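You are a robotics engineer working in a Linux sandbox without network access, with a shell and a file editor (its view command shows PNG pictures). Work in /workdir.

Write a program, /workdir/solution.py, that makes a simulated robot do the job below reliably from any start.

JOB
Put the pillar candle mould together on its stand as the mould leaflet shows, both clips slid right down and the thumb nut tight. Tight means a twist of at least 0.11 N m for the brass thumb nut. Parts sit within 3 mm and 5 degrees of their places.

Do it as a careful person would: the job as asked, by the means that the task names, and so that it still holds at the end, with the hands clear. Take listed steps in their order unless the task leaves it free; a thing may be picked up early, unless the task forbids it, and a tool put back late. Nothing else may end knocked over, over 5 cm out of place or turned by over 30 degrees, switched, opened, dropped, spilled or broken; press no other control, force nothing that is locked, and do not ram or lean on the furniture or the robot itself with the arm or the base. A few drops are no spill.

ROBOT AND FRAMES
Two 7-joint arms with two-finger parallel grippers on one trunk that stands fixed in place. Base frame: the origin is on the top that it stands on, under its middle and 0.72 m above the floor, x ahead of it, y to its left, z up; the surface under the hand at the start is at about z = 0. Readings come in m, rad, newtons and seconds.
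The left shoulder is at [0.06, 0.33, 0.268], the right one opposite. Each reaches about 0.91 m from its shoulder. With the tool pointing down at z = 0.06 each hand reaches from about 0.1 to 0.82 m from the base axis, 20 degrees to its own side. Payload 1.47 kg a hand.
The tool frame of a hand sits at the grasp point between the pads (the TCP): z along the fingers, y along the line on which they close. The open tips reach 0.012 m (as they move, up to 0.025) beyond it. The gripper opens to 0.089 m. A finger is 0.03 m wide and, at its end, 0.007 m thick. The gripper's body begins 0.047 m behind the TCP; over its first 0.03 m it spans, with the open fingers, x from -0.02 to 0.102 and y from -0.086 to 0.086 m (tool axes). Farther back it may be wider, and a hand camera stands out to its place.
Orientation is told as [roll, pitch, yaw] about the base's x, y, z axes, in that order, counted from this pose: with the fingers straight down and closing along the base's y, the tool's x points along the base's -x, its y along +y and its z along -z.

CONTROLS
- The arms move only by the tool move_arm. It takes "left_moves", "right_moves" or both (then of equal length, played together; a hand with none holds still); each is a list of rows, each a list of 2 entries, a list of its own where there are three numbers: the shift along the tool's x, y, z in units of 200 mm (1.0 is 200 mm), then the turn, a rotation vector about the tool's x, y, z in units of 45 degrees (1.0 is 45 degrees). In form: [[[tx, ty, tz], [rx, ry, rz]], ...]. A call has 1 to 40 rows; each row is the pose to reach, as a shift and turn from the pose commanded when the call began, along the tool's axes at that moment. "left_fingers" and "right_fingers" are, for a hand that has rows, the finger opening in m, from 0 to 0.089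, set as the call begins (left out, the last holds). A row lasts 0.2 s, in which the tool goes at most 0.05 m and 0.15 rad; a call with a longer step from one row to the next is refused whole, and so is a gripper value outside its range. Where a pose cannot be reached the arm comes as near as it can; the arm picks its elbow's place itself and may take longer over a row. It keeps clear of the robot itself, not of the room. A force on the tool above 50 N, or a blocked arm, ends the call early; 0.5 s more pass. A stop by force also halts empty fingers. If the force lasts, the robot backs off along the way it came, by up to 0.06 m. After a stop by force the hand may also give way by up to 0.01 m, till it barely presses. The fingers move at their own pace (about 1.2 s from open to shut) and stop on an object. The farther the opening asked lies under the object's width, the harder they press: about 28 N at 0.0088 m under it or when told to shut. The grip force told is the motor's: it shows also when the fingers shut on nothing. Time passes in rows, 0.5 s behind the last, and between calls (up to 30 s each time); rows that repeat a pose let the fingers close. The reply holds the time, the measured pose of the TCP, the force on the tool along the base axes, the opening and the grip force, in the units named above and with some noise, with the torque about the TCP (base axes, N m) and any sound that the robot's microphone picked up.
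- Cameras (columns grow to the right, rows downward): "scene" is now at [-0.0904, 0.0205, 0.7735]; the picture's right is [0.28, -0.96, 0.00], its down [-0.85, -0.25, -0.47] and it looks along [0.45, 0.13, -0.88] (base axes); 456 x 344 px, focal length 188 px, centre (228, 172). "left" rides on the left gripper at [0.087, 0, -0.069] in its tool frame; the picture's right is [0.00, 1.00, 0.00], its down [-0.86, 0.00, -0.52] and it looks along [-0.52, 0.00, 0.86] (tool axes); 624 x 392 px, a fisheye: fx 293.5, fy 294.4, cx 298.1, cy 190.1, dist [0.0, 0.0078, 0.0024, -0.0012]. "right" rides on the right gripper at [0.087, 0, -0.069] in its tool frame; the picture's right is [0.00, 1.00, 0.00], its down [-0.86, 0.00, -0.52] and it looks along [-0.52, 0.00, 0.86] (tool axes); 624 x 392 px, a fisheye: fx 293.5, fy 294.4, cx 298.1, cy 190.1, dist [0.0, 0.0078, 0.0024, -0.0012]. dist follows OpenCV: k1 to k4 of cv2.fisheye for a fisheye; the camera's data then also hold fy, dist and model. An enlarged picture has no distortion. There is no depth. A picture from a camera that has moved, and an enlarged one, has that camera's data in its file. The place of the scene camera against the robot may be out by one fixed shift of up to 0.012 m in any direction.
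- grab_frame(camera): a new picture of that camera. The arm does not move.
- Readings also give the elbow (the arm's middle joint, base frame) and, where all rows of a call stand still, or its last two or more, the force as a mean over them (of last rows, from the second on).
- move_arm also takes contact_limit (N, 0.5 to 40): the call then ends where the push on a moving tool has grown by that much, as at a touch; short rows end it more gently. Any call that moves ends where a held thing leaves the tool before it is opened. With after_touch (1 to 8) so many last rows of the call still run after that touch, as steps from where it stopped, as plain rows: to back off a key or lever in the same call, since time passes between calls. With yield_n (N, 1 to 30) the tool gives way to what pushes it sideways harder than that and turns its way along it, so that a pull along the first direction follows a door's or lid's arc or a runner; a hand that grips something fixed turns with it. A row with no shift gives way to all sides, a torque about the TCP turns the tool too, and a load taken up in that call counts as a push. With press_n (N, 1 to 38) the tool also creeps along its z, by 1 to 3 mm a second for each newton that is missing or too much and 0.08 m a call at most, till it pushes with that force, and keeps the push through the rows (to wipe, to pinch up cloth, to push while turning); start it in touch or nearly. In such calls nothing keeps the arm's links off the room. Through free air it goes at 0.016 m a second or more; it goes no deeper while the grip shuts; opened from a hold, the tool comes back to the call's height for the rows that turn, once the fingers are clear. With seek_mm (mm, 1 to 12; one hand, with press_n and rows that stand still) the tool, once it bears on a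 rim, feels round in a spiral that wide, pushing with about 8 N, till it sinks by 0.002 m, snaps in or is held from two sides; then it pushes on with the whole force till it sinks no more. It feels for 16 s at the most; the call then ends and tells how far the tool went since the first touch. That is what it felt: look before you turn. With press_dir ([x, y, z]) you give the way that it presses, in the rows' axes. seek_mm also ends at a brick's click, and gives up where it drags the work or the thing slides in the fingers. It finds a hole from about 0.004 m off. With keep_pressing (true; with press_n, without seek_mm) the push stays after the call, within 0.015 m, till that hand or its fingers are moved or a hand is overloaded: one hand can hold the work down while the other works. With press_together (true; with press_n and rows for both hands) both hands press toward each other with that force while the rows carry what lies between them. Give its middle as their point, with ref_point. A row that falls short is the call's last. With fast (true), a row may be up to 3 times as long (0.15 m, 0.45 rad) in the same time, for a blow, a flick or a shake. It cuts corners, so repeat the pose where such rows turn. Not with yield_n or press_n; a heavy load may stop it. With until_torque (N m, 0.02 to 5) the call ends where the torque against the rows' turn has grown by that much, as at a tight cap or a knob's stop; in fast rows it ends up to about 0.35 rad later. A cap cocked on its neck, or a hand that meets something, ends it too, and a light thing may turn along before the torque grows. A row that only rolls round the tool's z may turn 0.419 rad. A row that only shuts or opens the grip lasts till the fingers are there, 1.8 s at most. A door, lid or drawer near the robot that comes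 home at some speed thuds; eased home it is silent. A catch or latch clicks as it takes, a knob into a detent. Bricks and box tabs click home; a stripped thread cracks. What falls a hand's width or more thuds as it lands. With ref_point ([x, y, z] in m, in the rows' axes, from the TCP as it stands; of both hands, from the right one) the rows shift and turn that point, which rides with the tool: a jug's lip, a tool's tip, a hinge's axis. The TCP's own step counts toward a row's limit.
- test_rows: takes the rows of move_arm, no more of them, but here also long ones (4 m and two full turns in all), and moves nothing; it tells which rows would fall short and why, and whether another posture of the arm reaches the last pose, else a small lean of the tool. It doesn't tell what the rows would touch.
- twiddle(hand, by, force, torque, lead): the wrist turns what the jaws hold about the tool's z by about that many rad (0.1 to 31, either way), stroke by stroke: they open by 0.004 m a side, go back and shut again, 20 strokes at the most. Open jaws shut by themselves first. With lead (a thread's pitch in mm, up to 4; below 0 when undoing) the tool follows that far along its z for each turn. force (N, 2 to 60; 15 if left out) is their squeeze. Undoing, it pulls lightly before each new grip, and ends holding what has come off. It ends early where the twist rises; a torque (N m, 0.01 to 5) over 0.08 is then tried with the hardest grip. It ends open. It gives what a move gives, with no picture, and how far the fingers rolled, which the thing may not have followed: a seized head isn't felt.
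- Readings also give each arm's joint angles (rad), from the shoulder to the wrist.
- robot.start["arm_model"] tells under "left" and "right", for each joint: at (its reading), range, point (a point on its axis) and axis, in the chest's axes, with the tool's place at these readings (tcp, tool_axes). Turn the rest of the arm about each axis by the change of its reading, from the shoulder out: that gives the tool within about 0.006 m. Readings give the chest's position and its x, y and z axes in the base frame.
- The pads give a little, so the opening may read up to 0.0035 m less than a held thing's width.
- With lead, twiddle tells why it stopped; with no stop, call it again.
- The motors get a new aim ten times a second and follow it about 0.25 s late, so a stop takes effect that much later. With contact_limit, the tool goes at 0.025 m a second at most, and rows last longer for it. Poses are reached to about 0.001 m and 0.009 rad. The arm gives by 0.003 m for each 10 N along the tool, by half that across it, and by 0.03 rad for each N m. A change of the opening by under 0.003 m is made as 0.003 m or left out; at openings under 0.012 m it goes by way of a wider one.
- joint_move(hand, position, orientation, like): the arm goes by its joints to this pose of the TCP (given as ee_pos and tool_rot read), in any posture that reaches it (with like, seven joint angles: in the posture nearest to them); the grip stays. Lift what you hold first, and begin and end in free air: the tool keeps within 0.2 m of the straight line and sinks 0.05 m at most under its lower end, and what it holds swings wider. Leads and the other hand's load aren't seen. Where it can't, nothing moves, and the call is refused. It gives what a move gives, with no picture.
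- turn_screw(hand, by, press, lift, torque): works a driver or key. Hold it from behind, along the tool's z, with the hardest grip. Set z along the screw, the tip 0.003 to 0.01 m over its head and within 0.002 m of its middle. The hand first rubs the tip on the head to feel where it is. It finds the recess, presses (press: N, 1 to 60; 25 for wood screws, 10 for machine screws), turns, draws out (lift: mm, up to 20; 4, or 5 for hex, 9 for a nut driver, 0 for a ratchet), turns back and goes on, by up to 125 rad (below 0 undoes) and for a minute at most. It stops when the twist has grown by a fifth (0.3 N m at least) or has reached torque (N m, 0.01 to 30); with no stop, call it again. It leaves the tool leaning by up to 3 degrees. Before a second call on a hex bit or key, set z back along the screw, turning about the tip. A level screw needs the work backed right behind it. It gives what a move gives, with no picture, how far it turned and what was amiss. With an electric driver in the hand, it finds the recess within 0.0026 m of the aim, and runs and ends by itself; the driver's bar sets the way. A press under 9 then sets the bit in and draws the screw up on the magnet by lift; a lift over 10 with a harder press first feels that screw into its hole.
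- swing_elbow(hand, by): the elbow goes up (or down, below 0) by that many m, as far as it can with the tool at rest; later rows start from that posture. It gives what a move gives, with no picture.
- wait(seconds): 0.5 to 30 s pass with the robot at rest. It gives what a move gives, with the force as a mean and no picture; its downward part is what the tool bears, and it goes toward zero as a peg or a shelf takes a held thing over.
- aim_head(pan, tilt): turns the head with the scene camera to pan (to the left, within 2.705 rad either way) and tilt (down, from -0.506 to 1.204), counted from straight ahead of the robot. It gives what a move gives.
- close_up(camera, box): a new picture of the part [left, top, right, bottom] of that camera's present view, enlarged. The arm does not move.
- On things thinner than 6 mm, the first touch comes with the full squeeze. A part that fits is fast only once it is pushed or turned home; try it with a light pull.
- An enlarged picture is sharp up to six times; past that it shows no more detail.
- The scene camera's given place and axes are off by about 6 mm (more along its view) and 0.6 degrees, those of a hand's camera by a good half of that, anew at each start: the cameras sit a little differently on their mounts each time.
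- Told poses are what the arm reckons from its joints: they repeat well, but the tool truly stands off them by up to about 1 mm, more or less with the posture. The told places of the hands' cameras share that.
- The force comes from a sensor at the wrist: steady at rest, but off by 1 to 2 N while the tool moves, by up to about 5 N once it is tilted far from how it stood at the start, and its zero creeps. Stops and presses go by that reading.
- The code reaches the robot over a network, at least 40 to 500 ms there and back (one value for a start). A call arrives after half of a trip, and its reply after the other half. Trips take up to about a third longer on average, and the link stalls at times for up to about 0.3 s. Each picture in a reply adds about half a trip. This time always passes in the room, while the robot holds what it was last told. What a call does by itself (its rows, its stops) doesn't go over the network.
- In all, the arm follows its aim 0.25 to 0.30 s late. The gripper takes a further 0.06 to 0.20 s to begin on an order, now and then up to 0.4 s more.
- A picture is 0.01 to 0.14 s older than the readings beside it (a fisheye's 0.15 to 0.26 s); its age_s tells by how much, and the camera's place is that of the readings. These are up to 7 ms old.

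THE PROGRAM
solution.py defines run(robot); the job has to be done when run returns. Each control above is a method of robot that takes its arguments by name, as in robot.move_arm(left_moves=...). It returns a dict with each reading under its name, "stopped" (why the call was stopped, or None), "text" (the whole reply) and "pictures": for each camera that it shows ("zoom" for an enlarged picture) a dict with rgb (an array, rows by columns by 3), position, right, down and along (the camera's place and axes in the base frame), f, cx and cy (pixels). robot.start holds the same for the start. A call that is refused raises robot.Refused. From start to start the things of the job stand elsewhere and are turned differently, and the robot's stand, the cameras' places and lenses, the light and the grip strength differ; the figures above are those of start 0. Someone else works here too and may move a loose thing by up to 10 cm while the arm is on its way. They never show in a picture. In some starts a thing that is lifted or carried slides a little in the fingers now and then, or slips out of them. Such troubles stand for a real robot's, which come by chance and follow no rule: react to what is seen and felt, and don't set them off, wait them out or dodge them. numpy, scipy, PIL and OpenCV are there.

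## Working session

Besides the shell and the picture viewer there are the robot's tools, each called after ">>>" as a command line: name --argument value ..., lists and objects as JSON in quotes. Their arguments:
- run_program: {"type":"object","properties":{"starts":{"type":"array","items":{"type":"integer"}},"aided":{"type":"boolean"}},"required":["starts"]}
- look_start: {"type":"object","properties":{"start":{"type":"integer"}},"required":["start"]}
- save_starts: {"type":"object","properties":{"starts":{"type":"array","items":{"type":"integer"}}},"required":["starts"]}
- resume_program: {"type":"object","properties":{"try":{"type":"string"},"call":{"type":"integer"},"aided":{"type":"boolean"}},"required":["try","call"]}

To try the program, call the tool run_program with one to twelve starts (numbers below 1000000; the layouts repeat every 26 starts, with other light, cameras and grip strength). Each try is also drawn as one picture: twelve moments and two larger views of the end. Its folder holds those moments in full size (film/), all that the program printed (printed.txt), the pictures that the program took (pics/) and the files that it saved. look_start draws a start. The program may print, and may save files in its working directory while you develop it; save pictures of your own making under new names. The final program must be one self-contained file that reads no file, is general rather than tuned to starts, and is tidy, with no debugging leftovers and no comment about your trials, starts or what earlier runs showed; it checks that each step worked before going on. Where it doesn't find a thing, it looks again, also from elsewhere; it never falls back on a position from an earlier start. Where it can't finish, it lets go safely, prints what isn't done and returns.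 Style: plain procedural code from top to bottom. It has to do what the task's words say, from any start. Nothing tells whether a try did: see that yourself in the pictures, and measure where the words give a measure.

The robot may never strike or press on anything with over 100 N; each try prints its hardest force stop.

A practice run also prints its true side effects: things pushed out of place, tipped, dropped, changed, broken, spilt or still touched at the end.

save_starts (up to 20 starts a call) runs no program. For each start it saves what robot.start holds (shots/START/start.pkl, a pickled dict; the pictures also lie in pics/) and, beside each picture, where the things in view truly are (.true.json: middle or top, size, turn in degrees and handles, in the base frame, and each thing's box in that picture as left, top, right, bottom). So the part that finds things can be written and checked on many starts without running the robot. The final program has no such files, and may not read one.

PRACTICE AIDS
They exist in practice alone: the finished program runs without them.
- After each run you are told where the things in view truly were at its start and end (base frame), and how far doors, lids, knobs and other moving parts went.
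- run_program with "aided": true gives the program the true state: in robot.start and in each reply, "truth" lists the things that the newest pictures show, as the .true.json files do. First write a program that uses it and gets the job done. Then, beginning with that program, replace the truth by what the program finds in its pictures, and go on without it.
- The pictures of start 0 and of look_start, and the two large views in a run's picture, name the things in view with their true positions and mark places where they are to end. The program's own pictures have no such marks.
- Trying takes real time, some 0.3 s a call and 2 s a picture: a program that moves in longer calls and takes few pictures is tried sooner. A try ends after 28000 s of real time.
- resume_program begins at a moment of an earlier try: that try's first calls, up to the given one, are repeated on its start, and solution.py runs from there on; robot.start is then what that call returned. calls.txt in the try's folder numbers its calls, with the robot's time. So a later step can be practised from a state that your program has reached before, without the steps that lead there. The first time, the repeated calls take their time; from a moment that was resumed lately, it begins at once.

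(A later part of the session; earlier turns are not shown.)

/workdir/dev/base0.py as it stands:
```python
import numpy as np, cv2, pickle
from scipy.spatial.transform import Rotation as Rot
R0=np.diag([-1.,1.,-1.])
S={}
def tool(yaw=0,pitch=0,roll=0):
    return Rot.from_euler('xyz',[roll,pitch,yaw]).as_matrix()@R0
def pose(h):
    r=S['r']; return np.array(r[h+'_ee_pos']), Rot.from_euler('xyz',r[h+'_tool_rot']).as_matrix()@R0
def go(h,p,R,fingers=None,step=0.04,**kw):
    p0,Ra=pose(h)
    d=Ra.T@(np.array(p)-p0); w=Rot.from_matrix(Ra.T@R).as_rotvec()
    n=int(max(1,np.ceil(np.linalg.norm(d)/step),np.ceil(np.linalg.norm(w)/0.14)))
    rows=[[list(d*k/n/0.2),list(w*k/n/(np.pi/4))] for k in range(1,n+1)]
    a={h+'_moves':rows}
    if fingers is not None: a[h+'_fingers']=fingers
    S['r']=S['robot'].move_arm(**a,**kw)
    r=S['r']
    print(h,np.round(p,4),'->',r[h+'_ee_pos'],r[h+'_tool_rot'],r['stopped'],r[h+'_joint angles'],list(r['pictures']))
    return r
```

>>> run_program --starts '[1]' --aided true

```text
start 1: the program ran to its end; ended at 13 s after 22 calls; force stops 0; side effects: none; picture: runs/004_start1/film.png
truly, at the start (base frame, m): red rubber seal middle [0.251, 0.248, 0.012], turned 75.0 degrees; mould half middle [0.177, 0.417, 0.046], turned -140.0 degrees; blue mould clip middle [0.26, -0.2, 0.041], turned -90.0 degrees; mould half middle [0.245, 0.372, 0.046], turned -88.0 degrees; blue mould clip middle [0.26, -0.135, 0.041], turned -90.0 degrees; yellow pouring collar middle [0.137, 0.224, 0.017], turned 115.0 degrees; centring bar middle [0.179, -0.14, 0.011], turned 103.0 degrees; brass thumb nut middle [0.135, -0.259, 0.012], turned 176.0 degrees; mould leaflet middle [0.515, -0.227, 0.133], turned -88.0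 degrees; mould clip board middle [0.21, -0.2, 0.012], turned -90.0 degrees; mould stand middle [0.185, 0.01, 0.066], turned -90.0 degrees; mould shell board middle [0.212, 0.323, 0.003], turned -88.0 degrees
truly, at the end (base frame, m): red rubber seal middle [0.251, 0.248, 0.012], turned 75.0 degrees; mould half middle [0.177, 0.417, 0.046], turned -140.0 degrees; blue mould clip middle [0.26, -0.2, 0.041], turned -90.0 degrees; mould half middle [0.245, 0.372, 0.046], turned -88.0 degrees; blue mould clip middle [0.26, -0.135, 0.041], turned -90.0 degrees; yellow pouring collar middle [0.137, 0.224, 0.017], turned 115.0 degrees; centring bar middle [0.179, -0.14, 0.011], turned 103.0 degrees; brass thumb nut middle [0.135, -0.259, 0.012], turned 176.0 degrees; mould clip board middle [0.21, -0.2, 0.012], turned -90.0 degrees; mould shell board middle [0.212, 0.323, 0.003], turned -88.0 degrees; mould stand middle [0.185, 0.01, 0.066], turned -90.0 degrees; mould leaflet middle [0.515, -0.227, 0.133], turned -88.0 degrees; drilled craft stick middle [0.27, 0.548, 0.015], turned -90.0 degrees; sticky-footed wick middle [0.15, 0.551, 0.037], turned 0.0 degrees; drilled craft stick middle [0.27, 0.596, 0.015], turned -90.0 degrees; sticky-footed wick middle [0.15, 0.597, 0.037], turned 0.0 degrees
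27, 1.738, -2.747] []
right [ 0.22 -0.2   0.2 ] -> [0.2206, -0.201, 0.2004] [-0.002, 0.3, -0.005] None [1.21, -0.866, -0.595, 2.695, -0.22, 1.435, -2.241] []
[{'name': 'red rubber seal', 'centre': [0.251, 0.248, 0.012], 'size': [0.049, 0.049, 0.012], 'yaw': 75.0, 'tilt': 0, 'foot_top_z': [0.006, 0.018]}, {'name': 'mould half', 'centre': [0.177, 0.417, 0.046], 'size': [0.08, 0.027, 0.08], 'yaw': -140.0, 'tilt': 0, 'foot_top_z': [0.006, 0.086]}, {'name': 'blue mould clip', 'centre': [0.26, -0.2, 0.041], 'size': [0.012, 0.019, 0.07], 'yaw': -90.0, 'tilt': 0, 'foot_top_z': [0.006, 0.076]}, {'name': 'mould half', 'centre': [0.245, 0.372, 0.046], 'size': [0.08, 0.027, 0.08], 'yaw': -88.0, 'tilt': 0, 'foot_top_z': [0.006, 0.086]}, {'name': 'blue mould clip', 'centre': [0.26, -0.135, 0.041], 'size': [0.012, 0.019, 0.07], 'yaw': -90.0, 'tilt': 0, 'foot_top_z': [0.006, 0.076]}, {'name': 'yellow pouring collar', 'centre': [0.137, 0.224, 0.017], 'size': [0.059, 0.059, 0.025], 'yaw': 115.0, 'tilt': 12, 'foot_top_z': [-0.003, 0.037]}, {'name': 'centring bar', 'centre': [0.179, -0.14, 0.011], 'size': [0.076, 0.016, 0.01], 'yaw': 103.0, 'tilt': 0, 'foot_top_z': [0.006, 0.016]}, {'name': 'brass thumb nut', 'centre': [0.135, -0.259, 0.012], 'size': [0.026, 0.026, 0.012], 'yaw': 176.0, 'tilt': 0, 'foot_top_z': [0.006, 0.018]}, {'name': 'mould clip board', 'centre': [0.21, -0.2, 0.012], 'size': [0.21, 0.17, 0.024], 'yaw': -90.0, 'tilt': 0, 'foot_top_z': [0.0, 0.024]}, {'name': 'mould shell board', 'centre': [0.212, 0.323, 0.003], 'size': [0.21, 0.17, 0.006], 'yaw': -88.0, 'tilt': 0, 'foot_top_z': [0.0, 0.006]}, {'name': 'mould stand', 'centre': [0.185, 0.01, 0.066], 'size': [0.14, 0.11, 0.132], 'yaw': -90.0, 'tilt': 0, 'foot_top_z': [0.0, 0.132]}, {'name': 'mould leaflet', 'centre': [0.515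, -0.227, 0.133], 'size': [0.42, 0.193, 0.265], 'yaw': -88.0, 'tilt': 0, 'foot_top_z': [0.0, 0.265]}, {'name': 'drilled craft stick', 'centre': [0.27, 0.548, 0.015], 'size': [0.018, 0.114, 0.002], 'yaw': -90.0, 'tilt': 0, 'foot_top_z': [0.014, 0.016]}, {'name': 'sticky-footed wick', 'centre': [0.15, 0.551, 0.037], 'size': [0.015, 0.015, 0.067], 'yaw': 0.0, 'tilt': 0, 'foot_top_z': [0.004, 0.071]}, {'name': 'drilled craft stick', 'centre': [0.27, 0.596, 0.015], 'size': [0.018, 0.114, 0.002], 'yaw': -90.0, 'tilt': 0, 'foot_top_z': [0.014, 0.016]}, {'name': 'sticky-footed wick', 'centre': [0.15, 0.597, 0.037], 'size': [0.015, 0.015, 0.067], 'yaw': 0.0, 'tilt': 0, 'foot_top_z': [0.004, 0.071]}]
```

```bash
cd /workdir/runs/004_start1 && ls . pics film && cat calls.txt | cut -c1-200 && head -c 5000 printed.txt
```

```text
.:
calls.txt
film
film.png
pics
printed.txt
solution.py

film:
00_0s.png
01_0s.png
02_5s.png
03_5s.png
04_5s.png
05_5s.png
06_10s.png
07_10s.png
08_10s.png
09_10s.png
10_13s.png
11_13s.png

pics:
000_left.json
000_left.png
000_right.json
000_right.png
000_scene.json
000_scene.png
002_right.json
002_right.png
003_zoom.json
003_zoom.png
004_zoom.json
004_zoom.png
006_zoom.json
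006_zoom.png
007_zoom.json
007_zoom.png
008_zoom.json
008_zoom.png
009_zoom.json
009_zoom.png
010_zoom.json
010_zoom.png
011_zoom.json
011_zoom.png
012_zoom.json
012_zoom.png
013_zoom.json
013_zoom.png
015_zoom.json
015_zoom.png
016_zoom.json
016_zoom.png
017_zoom.json
017_zoom.png
019_left.json
019_left.png
022_left.json
022_left.png
024_right.json
024_right.png
1 1.5 s move_arm
2 1.6 s grab_frame
3 1.8 s close_up
4 1.9 s close_up
5 3.7 s move_arm
6 3.8 s close_up
7 4.0 s close_up
8 4.1 s close_up
9 4.3 s close_up
10 4.5 s close_up
11 4.7 s close_up
12 4.8 s close_up
13 5.0 s close_up
14 5.2 s close_up
15 5.4 s close_up
16 5.5 s close_up
17 7.6 s move_arm
18 7.7 s grab_frame
19 10.2 s move_arm
20 10.3 s grab_frame
21 12.6 s move_arm
22 12.7 s grab_frame
right [ 0.33 -0.3   0.33] -> [0.3306, -0.3004, 0.3304] [-0.005, -0.505, -0.002] None [1.007, -1.346, -0.382, 2.677, -0.754, 1.438, -2.318] []
time_s: 1.5
left_ee_pos: [0.3805, 0.0929, 0.3136]
left_tool_rot: [0.0, 0.0, 0.0]
left_contact_force: [0.1, 0.0, 0.1]
left_moment: [0.0, 0.02, 0.0]
left_opening: 0.0888
left_grip_force: 0.1
left_joint angles: [0.848, -0.279, -0.183, 2.077, -0.052, 1.339, -2.457]
left_elbow: [0.0471, 0.3601, 0.564]
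right_ee_pos: [0.3306, -0.3004, 0.3304]
right_tool_rot: [-0.005, -0.505, -0.002]
right_contact_force: [-0.1, -0.8, 0.1]
right_moment: [0.09, -0.02, 0.04]
right_opening: 0.0888
right_grip_force: 0.0
right_joint angles: [1.007, -1.346, -0.382, 2.677, -0.754, 1.438, -2.318]
right_elbow: [-0.0699, -0.573, 0.3811]
right joints allow a turn about the tool's z of: [6.283, -1.396]
chest position: [0.0002, 0.0, 0.268]
chest axes: [[1.0, -0.0001, 0.0], [0.0001, 1.0, 0.0], [0.0, 0.0, 1.0]]
taken
1.71 times; it has an f, cx and cy of its own
{'position': array([ 0.2206, -0.2991,  0.3495]), 'right': array([ 0.0029,  1.    , -0.0052]), 'down': array([0.5023, 0.003 , 0.8648]), 'along': array([ 0.8648, -0.0051, -0.5023]), 'f': 502.3, 'cx': 307.0, 'cy': 420.5, 'age_s': 0.174, 'rgb': (624, 624, 3)}
1.71 times; it has an f, cx and cy of its own
{'position': array([ 0.2207, -0.2992,  0.3495]), 'right': array([ 0.0025,  1.    , -0.0048]), 'down': array([0.5028, 0.0029, 0.8644]), 'along': array([ 0.8644, -0.0045, -0.5028]), 'f': 502.6, 'cx': 307.0, 'cy': 203.3, 'age_s': 0.187, 'rgb': (624, 624, 3)}
right [ 0.25 -0.45  0.33] -> [0.2492, -0.4497, 0.3297] [0.005, 0.005, 0.007] None [0.899, -1.365, -0.579, 2.353, -0.632, 2.026, -2.695] []
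{'position': array([-0.2156, -0.36  ,  0.9377]), 'right': array([ 0.5685, -0.8227,  0.    ]), 'down': array([-0.6758, -0.4669, -0.5704]), 'along': array([ 0.4693,  0.3242, -0.8214]), 'f': 2189.6, 'cx': -566.2, 'cy': -15.2, 'age_s': 0.096, 'rgb': (344, 456, 3)}
left [0.2  0.01 0.2 ] -> [0.1997, 0.01, 0.1998] [0.002, 0.0, 0.0] None [1.018, -0.38, 0.133, 2.498, 0.056, 1.023, -2.03] []
left [0.25 0.3  0.25] -> [0.2495, 0.3002, 0.2498] [-0.003, 0.503, 0.002] None [0.75, -0.642, -0.536, 2.454, -0.127, 1.738, -2.747] []
right [ 0.22 -0.2   0.2 ] -> [0.2206, -0.201, 0.2004] [-0.002, 0.3, -0.005] None [1.21, -0.866, -0.595, 2.695, -0.22, 1.435, -2.241] []
[{'name': 'red rubber seal', 'centre': [0.251, 0.248, 0.012], 'size': [0.049, 0.049, 0.012], 'yaw': 75.0, 'tilt': 0, 'foot_top_z': [0.006, 0.018]}, {'name': 'mould half', 'centre': [0.177, 0.417, 0.046], 'size': [0.08, 0.027, 0.08], 'yaw': -140.0, 'tilt': 0, 'foot_top_z': [0.006, 0.086]}, {'name': 'blue mould clip', 'centre': [0.26, -0.2, 0.041], 'size': [0.012, 0.019, 0.07], 'yaw': -90.0, 'tilt': 0, 'foot_top_z': [0.006, 0.076]}, {'name': 'mould half', 'centre': [0.245, 0.372, 0.046], 'size': [0.08, 0.027, 0.08], 'yaw': -88.0, 'tilt': 0, 'foot_top_z': [0.006, 0.086]}, {'name': 'blue mould clip', 'centre': [0.26, -0.135, 0.041], 'size': [0.012, 0.019, 0.07], 'yaw': -90.0, 'tilt': 0, 'foot_top_z': [0.006, 0.076]}, {'name': 'yellow pouring collar', 'centre': [0.137, 0.224, 0.017], 'size': [0.059, 0.059, 0.025], 'yaw': 115.0, 'tilt': 12, 'foot_top_z': [-0.003, 0.037]}, {'name': 'centring bar', 'centre': [0.179, -0.14, 0.011], 'size': [0.076, 0.016, 0.01], 'yaw': 103.0, 'tilt': 0, 'foot_top_z': [0.006, 0.016]}, {'name': 'brass thumb nut', 'centre': [0.135, -0.259, 0.012], 'size': [0.026, 0.026, 0.012], 'yaw': 176.0, 'tilt': 0, 'foot_top_z':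 [0.006, 0.018]}, {'name': 'mould clip board', 'centre': [0.21, -0.2, 0.012], 'size': [0.21, 0.17, 0.024], 'yaw': -90.0, 'tilt': 0, 'foot_top_z': [0.0, 0.024]}, {'name': 'mould shell board', 'centre': [0.212, 0.323, 0.003], 'size': [0.21, 0.17, 0.006], 'yaw': -88.0, 'tilt': 0, 'foot_top_z': [0.0, 0.006]}, {'name': 'mould stand', 'centre': [0.185, 0.01, 0.066], 'size': [0.14, 0.11, 0.132], 'yaw': -90.0, 'tilt': 0, 'foot_top_z': [0.0, 0.132]}, {'name': 'mould leaflet', 'centre': [0.515, -0.227, 0.133], 'size': [0.42, 0.193, 0.265], 'yaw': -88.0, 'tilt': 0, 'foot_top_z': [0.0, 0.265]}, {'name': 'drilled craft stick', 'centre': [0.27, 0.548, 0.015], 'size': [0.018, 0.114, 0.002], 'yaw': -90.0, 'tilt': 0, 'foot_top_z': [0.014, 0.016]}, {'name': 'sticky-footed wick', 'centre': [0.15, 0.551, 0.037], 'size': [0.015, 0.015, 0.067], 'yaw': 0.0, 'tilt': 0, 'foot_top_z': [0.004, 0.071]}, {'name': 'drilled craft stick', 'centre': [0.27, 0.596, 0.015], 'size': [0.018, 0.114, 0.002], 'yaw': -90.0, 'tilt': 0, 'foot_top_z': [0.014, 0.016]}, {'name': 'sticky-footed wick', 'centre': [0.15, 0.597, 0.037], 'size': [0.015, 0.015, 0.067], 'yaw': 0.0, 'tilt': 0, 'foot_top_z': [0.004, 0.071]}]
```

```bash
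cd /workdir && cat > dev/tile.py <<'E'
import sys,cv2,numpy as np
# usage: tile.py out cols scale rot(0/1) files...
out,cols,sc,rot=sys.argv[1],int(sys.argv[2]),float(sys.argv[3]),int(sys.argv[4])
ims=[]
for f in sys.argv[5:]:
    im=cv2.imread(f)
    if rot: im=im[::-1,::-1].copy()
    im=cv2.resize(im,None,fx=sc,fy=sc,interpolation=cv2.INTER_CUBIC if sc>1 else cv2.INTER_AREA)
    cv2.putText(im,f.split('/')[-1][:-4],(3,12),0,0.4,(0,255,255),1); ims.append(im)
H=max(i.shape[0] for i in ims);W=max(i.shape[1] for i in ims)
ims=[np.pad(i,((0,H-i.shape[0]),(0,W-i.shape[1]),(0,0))) for i in ims]
while len(ims)%cols: ims.append(np.zeros_like(ims[0]))
cv2.imwrite(out,np.vstack([np.hstack(ims[j:j+cols]) for j in range(0,len(ims),cols)]))
E
P=runs/004_start1/pics; python3 dev/tile.py dev/a.png 2 1.3 1 $P/003_zoom.png $P/004_zoom.png;  python3 dev/tile.py dev/b.png 3 1 0 $P/00[6-9]_zoom.png $P/01*_zoom.png; python3 dev/tile.py dev/c.png 2 1.3 1 $P/019_left.png $P/022_left.png $P/024_right.png
```

```text
(no output)
```

View /workdir/dev/a.png

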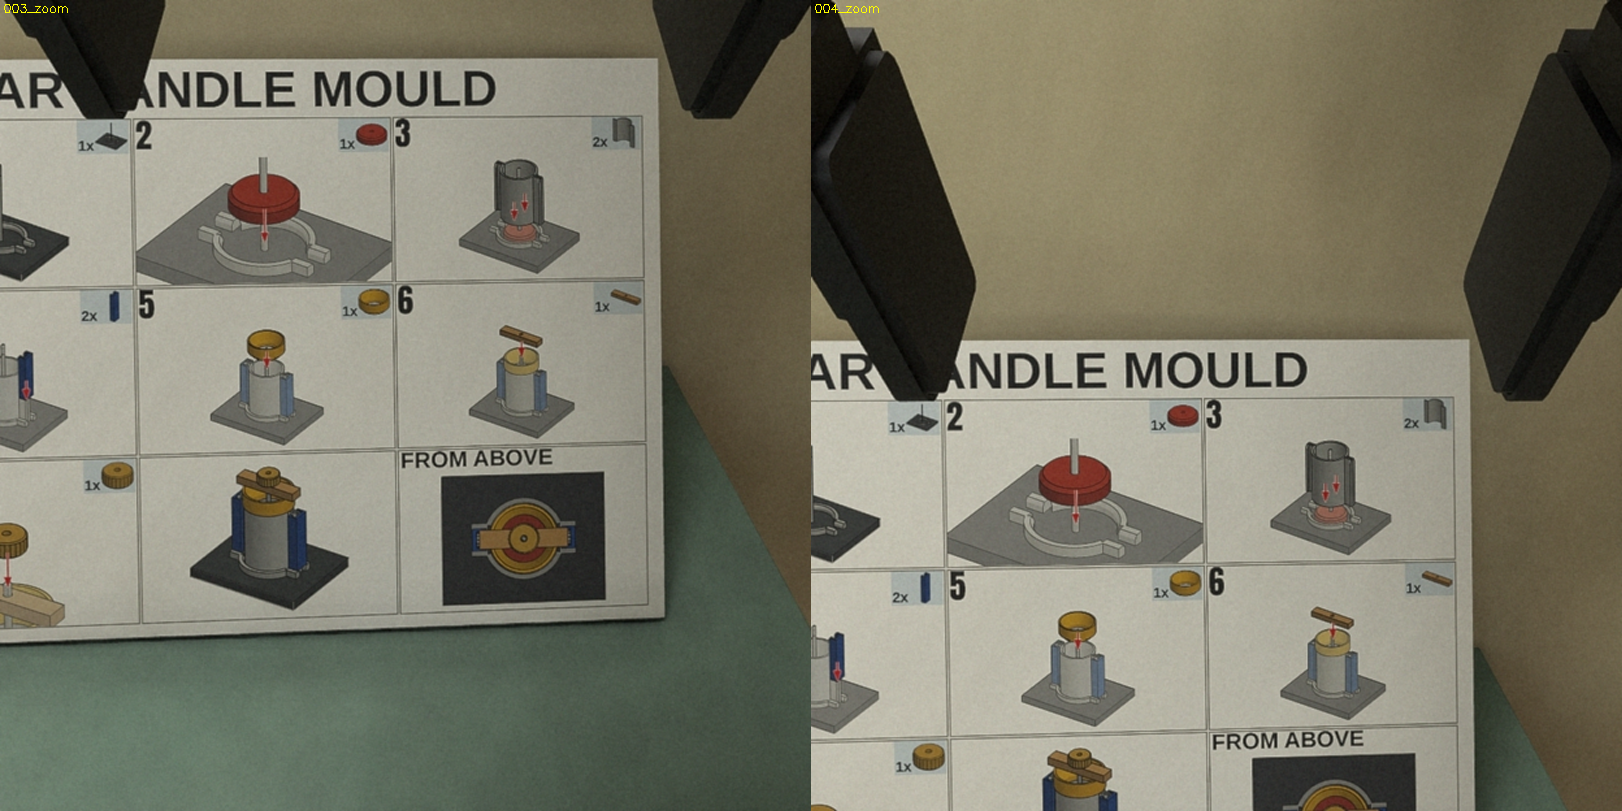

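View /workdir/dev/b.png

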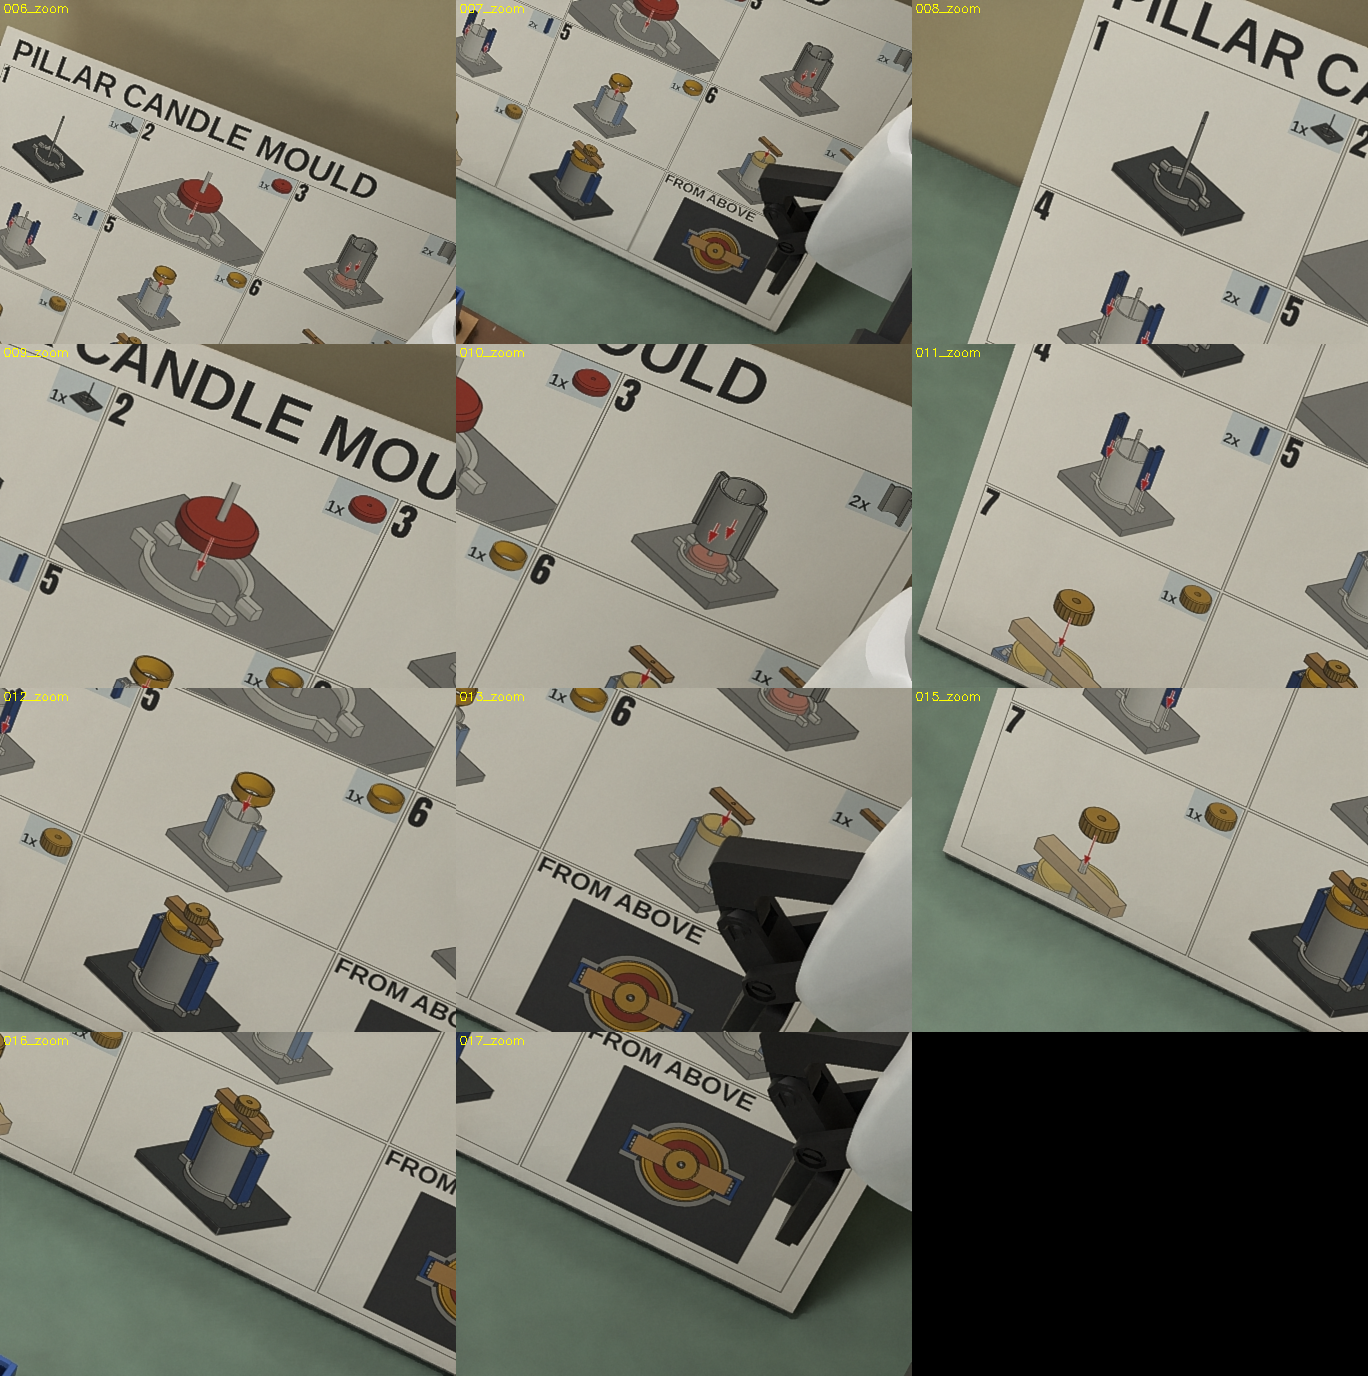

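View /workdir/dev/c.png

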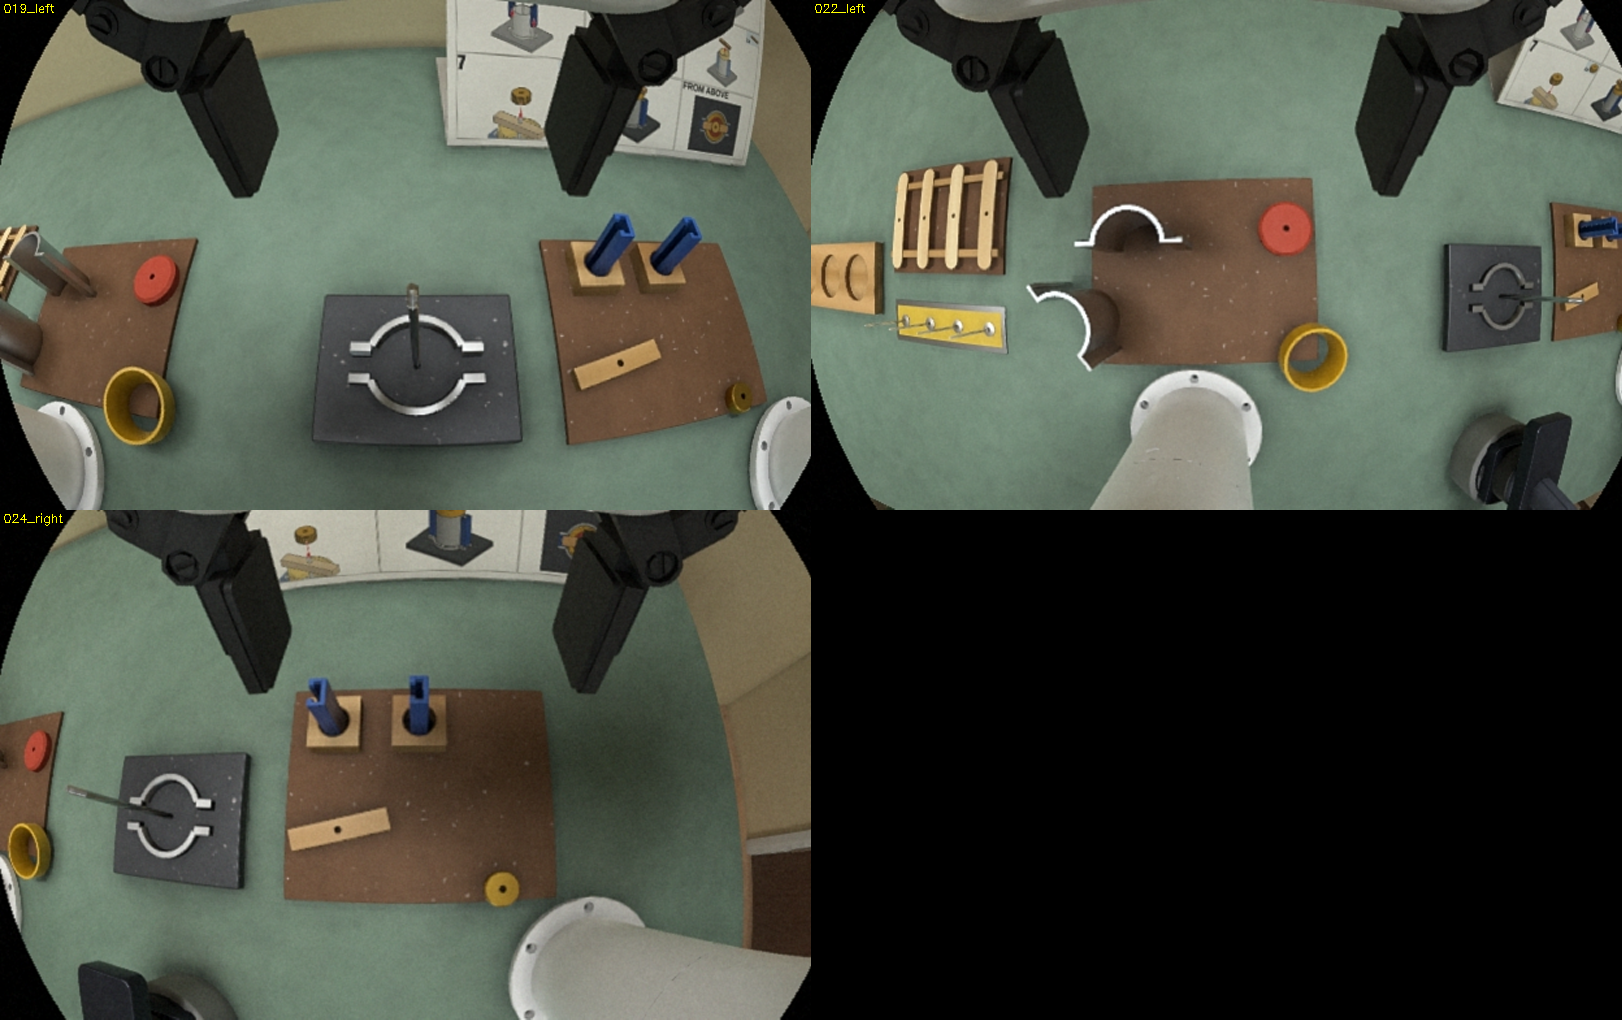

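```bash
cd /workdir && cat >> dev/base0.py <<'E'
CAMP=np.array([0.087,0,-0.069]); CAMR=np.array([[0,1,0],[-0.8557,0,-0.5175],[-0.5175,0,0.8557]]).T
def zoom(h,X,rad):
    p,R=pose(h); c=p+R@CAMP; v=(R@CAMR).T@(np.array(X)-c)
    th=np.arctan2(np.hypot(v[0],v[1]),v[2]); u=v[:2]/max(1e-9,np.hypot(*v[:2]))*th*293.5+[298.1,190.1]
    a=rad/np.linalg.norm(v)*293.5
    box=[int(max(0,u[0]-a)),int(max(0,u[1]-a)),int(min(624,u[0]+a)),int(min(392,u[1]+a))]
    r=S['robot'].close_up(camera=h,box=box); print(box,r['text'][:12]); return r
def szoom(X,rad):
    c=S['robot'].start['pictures']['scene']; d=np.array(X)-c['position']
    z=d@c['along']; u=np.array([d@c['right'],d@c['down']])/z*c['f']+[c['cx'],c['cy']]; a=rad/z*c['f']
    return S['robot'].close_up(camera='scene',box=[int(u[0]-a),int(u[1]-a),int(u[0]+a),int(u[1]+a)])
def view(h,X,yaw,pitch,dist,rad,off=0.15):
    R=tool(yaw,pitch); d=R@CAMR@np.array([0,-np.sin(off),np.cos(off)])
    go(h,np.array(X)-d*dist-R@CAMP,R); S['r']=S['robot'].wait(seconds=0.5)
    return zoom(h,X,rad)
E
cat dev/base0.py > solution.py; cat >> solution.py <<'E'
def run(robot):
    S['robot']=robot; S['r']=robot.start
    view('left',[0.235,-0.04,0.02],0,0.39,0.27,0.06)
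    view('left',[0.235,-0.04,0.06],0,-0.3,0.25,0.08)
    zoom('left',[0.235,-0.04,0.12],0.025)
    zoom('left',[0.235,-0.04,0.015],0.05)
    view('left',[0.219,0.126,0.02],0,0.39,0.22,0.06)
    view('left',[0.219,0.126,0.02],-1.0,-0.3,0.22,0.06)
    go('left',[0.3,0.25,0.2],tool())
    view('left',[0.3,0.37,0.08],0,0.39,0.2,0.05)
    view('left',[0.3,0.37,0.046],0.6,-0.3,0.24,0.06)
    go('left',[0.3,0.3,0.2],tool())
    view('left',[0.209,0.277,0.02],0,0.39,0.2,0.04)
    view('left',[0.209,0.277,0.02],1.3,-0.5,0.22,0.04)
    zoom('left',[0.205,0.37,0.012],0.035)
    view('right',[0.31,-0.25,0.076],0,0.39,0.18,0.02)
    zoom('right',[0.31,-0.185,0.06],0.04)
    view('right',[0.214,-0.273,0.016],0,0.39,0.2,0.045)
    zoom('right',[0.206,-0.369,0.006],0.025)
    go('right',[0.3,-0.2,0.2],tool())
    view('right',[0.31,-0.25,0.05],-2.0,-0.2,0.22,0.045)
    zoom('right',[0.31,-0.25,0.07],0.02)
E
```

```text
(no output)
```

>>> run_program --starts '[20]'

```text
start 20: the program ran to its end; ended at 44 s after 42 calls; force stops 0; side effects: none; picture: runs/005_start20/film.png
truly, at the start (base frame, m): red rubber seal middle [0.205, 0.37, 0.012], turned 4.0 degrees; mould half middle [0.219, 0.126, 0.014], turned 177.0 degrees; blue mould clip middle [0.31, -0.25, 0.041], turned -90.0 degrees; mould half middle [0.3, 0.37, 0.046], turned 87.0 degrees; blue mould clip middle [0.31, -0.185, 0.041], turned -90.0 degrees; yellow pouring collar middle [0.209, 0.277, 0.019], turned 85.0 degrees; centring bar middle [0.214, -0.273, 0.011], turned 117.0 degrees; brass thumb nut middle [0.206, -0.369, 0.006], turned -108.0 degrees; mould leaflet middle [0.543, -0.333, 0.133], turned -81.0 degrees; mould clip board middle [0.26, -0.25, 0.012], turned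 -90.0 degrees; mould stand middle [0.235, -0.04, 0.066], turned -90.0 degrees; mould shell board middle [0.26, 0.285, 0.003], turned -90.0 degrees
truly, at the end (base frame, m): red rubber seal middle [0.205, 0.37, 0.012], turned 4.0 degrees; mould half middle [0.219, 0.126, 0.014], turned 177.0 degrees; blue mould clip middle [0.31, -0.25, 0.041], turned -90.0 degrees; mould half middle [0.3, 0.37, 0.046], turned 87.0 degrees; blue mould clip middle [0.31, -0.185, 0.041], turned -90.0 degrees; yellow pouring collar middle [0.209, 0.277, 0.019], turned 85.0 degrees; centring bar middle [0.214, -0.273, 0.011], turned 117.0 degrees; brass thumb nut middle [0.206, -0.369, 0.006], turned -108.0 degrees; mould shell board middle [0.26, 0.285, 0.003], turned -90.0 degrees; mould clip board middle [0.26, -0.25, 0.012], turned -90.0 degrees; mould leaflet middle [0.543, -0.333, 0.133], turned -81.0 degrees; mould stand middle [0.235, -0.04, 0.066], turned -90.0 degrees; sticky-footed wick middle [0.2, 0.501, 0.037], turned 0.0 degrees; drilled craft stick middle [0.32, 0.498, 0.015], turned -90.0 degrees; sticky-footed wick middle [0.2, 0.547, 0.037], turned 0.0 degrees; drilled craft stick middle [0.32, 0.546, 0.015], turned -90.0 degrees
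31] -> [0.2883, -0.0408, 0.1928] [0.002, 0.391, 0.002] None [0.902, 0.113, -0.037, 2.0, 0.311, 1.302, -2.398] []
[233, 80, 363, 211] 4.50 times; 
left [ 0.1786 -0.04    0.212 ] -> [0.179, -0.0396, 0.212] [0.003, -0.302, -0.002] None [1.054, -0.311, 0.333, 2.426, -0.239, 0.967, -1.635] []
[203, 52, 390, 240] 2.97 times; 
[261, 165, 332, 236] 7.93 times; 
[245, 65, 348, 168] 5.56 times; 
left [0.2724 0.126  0.1431] -> [0.2727, 0.1267, 0.1433] [-0.009, 0.386, -0.005] None [0.934, -0.236, -0.323, 2.519, 0.169, 1.164, -2.606] []
[218, 64, 378, 225] 3.56 times; 
left [0.1989 0.1573 0.1489] -> [0.1987, 0.1563, 0.1491] [-0.007, -0.299, -0.998] None [1.326, -1.48, -0.635, 3.156, -0.733, 1.185, -2.782] []
[217, 66, 377, 226] 3.57 times; 
left [0.3  0.25 0.2 ] -> [0.2996, 0.2499, 0.1995] [-0.003, 0.004, -0.002] None [1.138, -1.005, -0.681, 2.724, -0.572, 1.344, -2.271] []
left [0.3535 0.37   0.1831] -> [0.3538, 0.3708, 0.1831] [-0.005, 0.391, -0.002] None [1.297, -0.731, -1.211, 2.323, -0.545, 1.574, -2.69] []
[223, 72, 370, 219] 3.93 times; 
left [0.2587 0.3418 0.1903] -> [0.2587, 0.342, 0.1902] [-0.004, -0.304, 0.597] None [0.635, -1.492, -0.358, 3.042, -0.641, 1.473, -1.932] []
[224, 72, 371, 219] 3.93 times; 
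left [0.3 0.3 0.2] -> [0.3005, 0.3003, 0.2006] [-0.005, 0.002, 0.002] None [0.983, -1.093, -0.696, 2.74, -0.611, 1.41, -2.414] []
left [0.2625 0.277  0.1231] -> [0.2625, 0.2767, 0.1218] [0.004, 0.391, 0.004] None [1.211, -0.77, -1.021, 2.721, -0.476, 1.33, -2.452] []
[239, 86, 357, 203] 4.99 times; 
left [0.1924 0.2172 0.139 ] -> [0.1917, 0.2177, 0.1384] [-0.002, -0.506, 1.304] None [1.031, -0.674, 0.106, 2.892, -0.276, 1.316, -0.613] []
[243, 92, 350, 199] 5.55 times; 
[291, 160, 360, 229] 7.93 times; 
right [ 0.3635 -0.25    0.1591] -> [0.3633, -0.2504, 0.1586] [0.002, 0.392, 0.004] None [1.587, -0.49, -1.29, 2.34, -0.319, 1.349, -2.59] []
[265, 114, 330, 179] 7.93 times; 
[335, 91, 448, 205] 4.64 times; 
right [ 0.2675 -0.273   0.1191] -> [0.2674, -0.2724, 0.1194] [0.002, 0.387, -0.006] None [1.234, -0.745, -1.038, 2.71, -0.469, 1.306, -2.456] []
[230, 79, 362, 211] 4.42 times; 
[138, 107, 202, 170] 7.46 times; 
right [ 0.3 -0.2  0.2] -> [0.2989, -0.2003, 0.1996] [-0.003, -0.005, 0.002] None [1.229, -0.859, -0.628, 2.69, -0.496, 1.244, -2.189] []
right [ 0.32  -0.228  0.182] -> [0.3204, -0.2281, 0.1818] [-0.005, -0.202, -2.002] None [0.794, -0.499, -0.304, 2.601, -0.271, 1.206, -0.482] []
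[238, 86, 358, 206] 4.91 times; 
[269, 133, 327, 191] 7.93 times;
```

```bash
cd /workdir; F=($(ls runs/005_start20/pics/*zoom.png)); python3 dev/tile.py dev/a.png 3 0.9 1 ${F[@]:0:9};  python3 dev/tile.py dev/b.png 3 0.9 1 ${F[@]:9:9}
```

```text
(no output)
```

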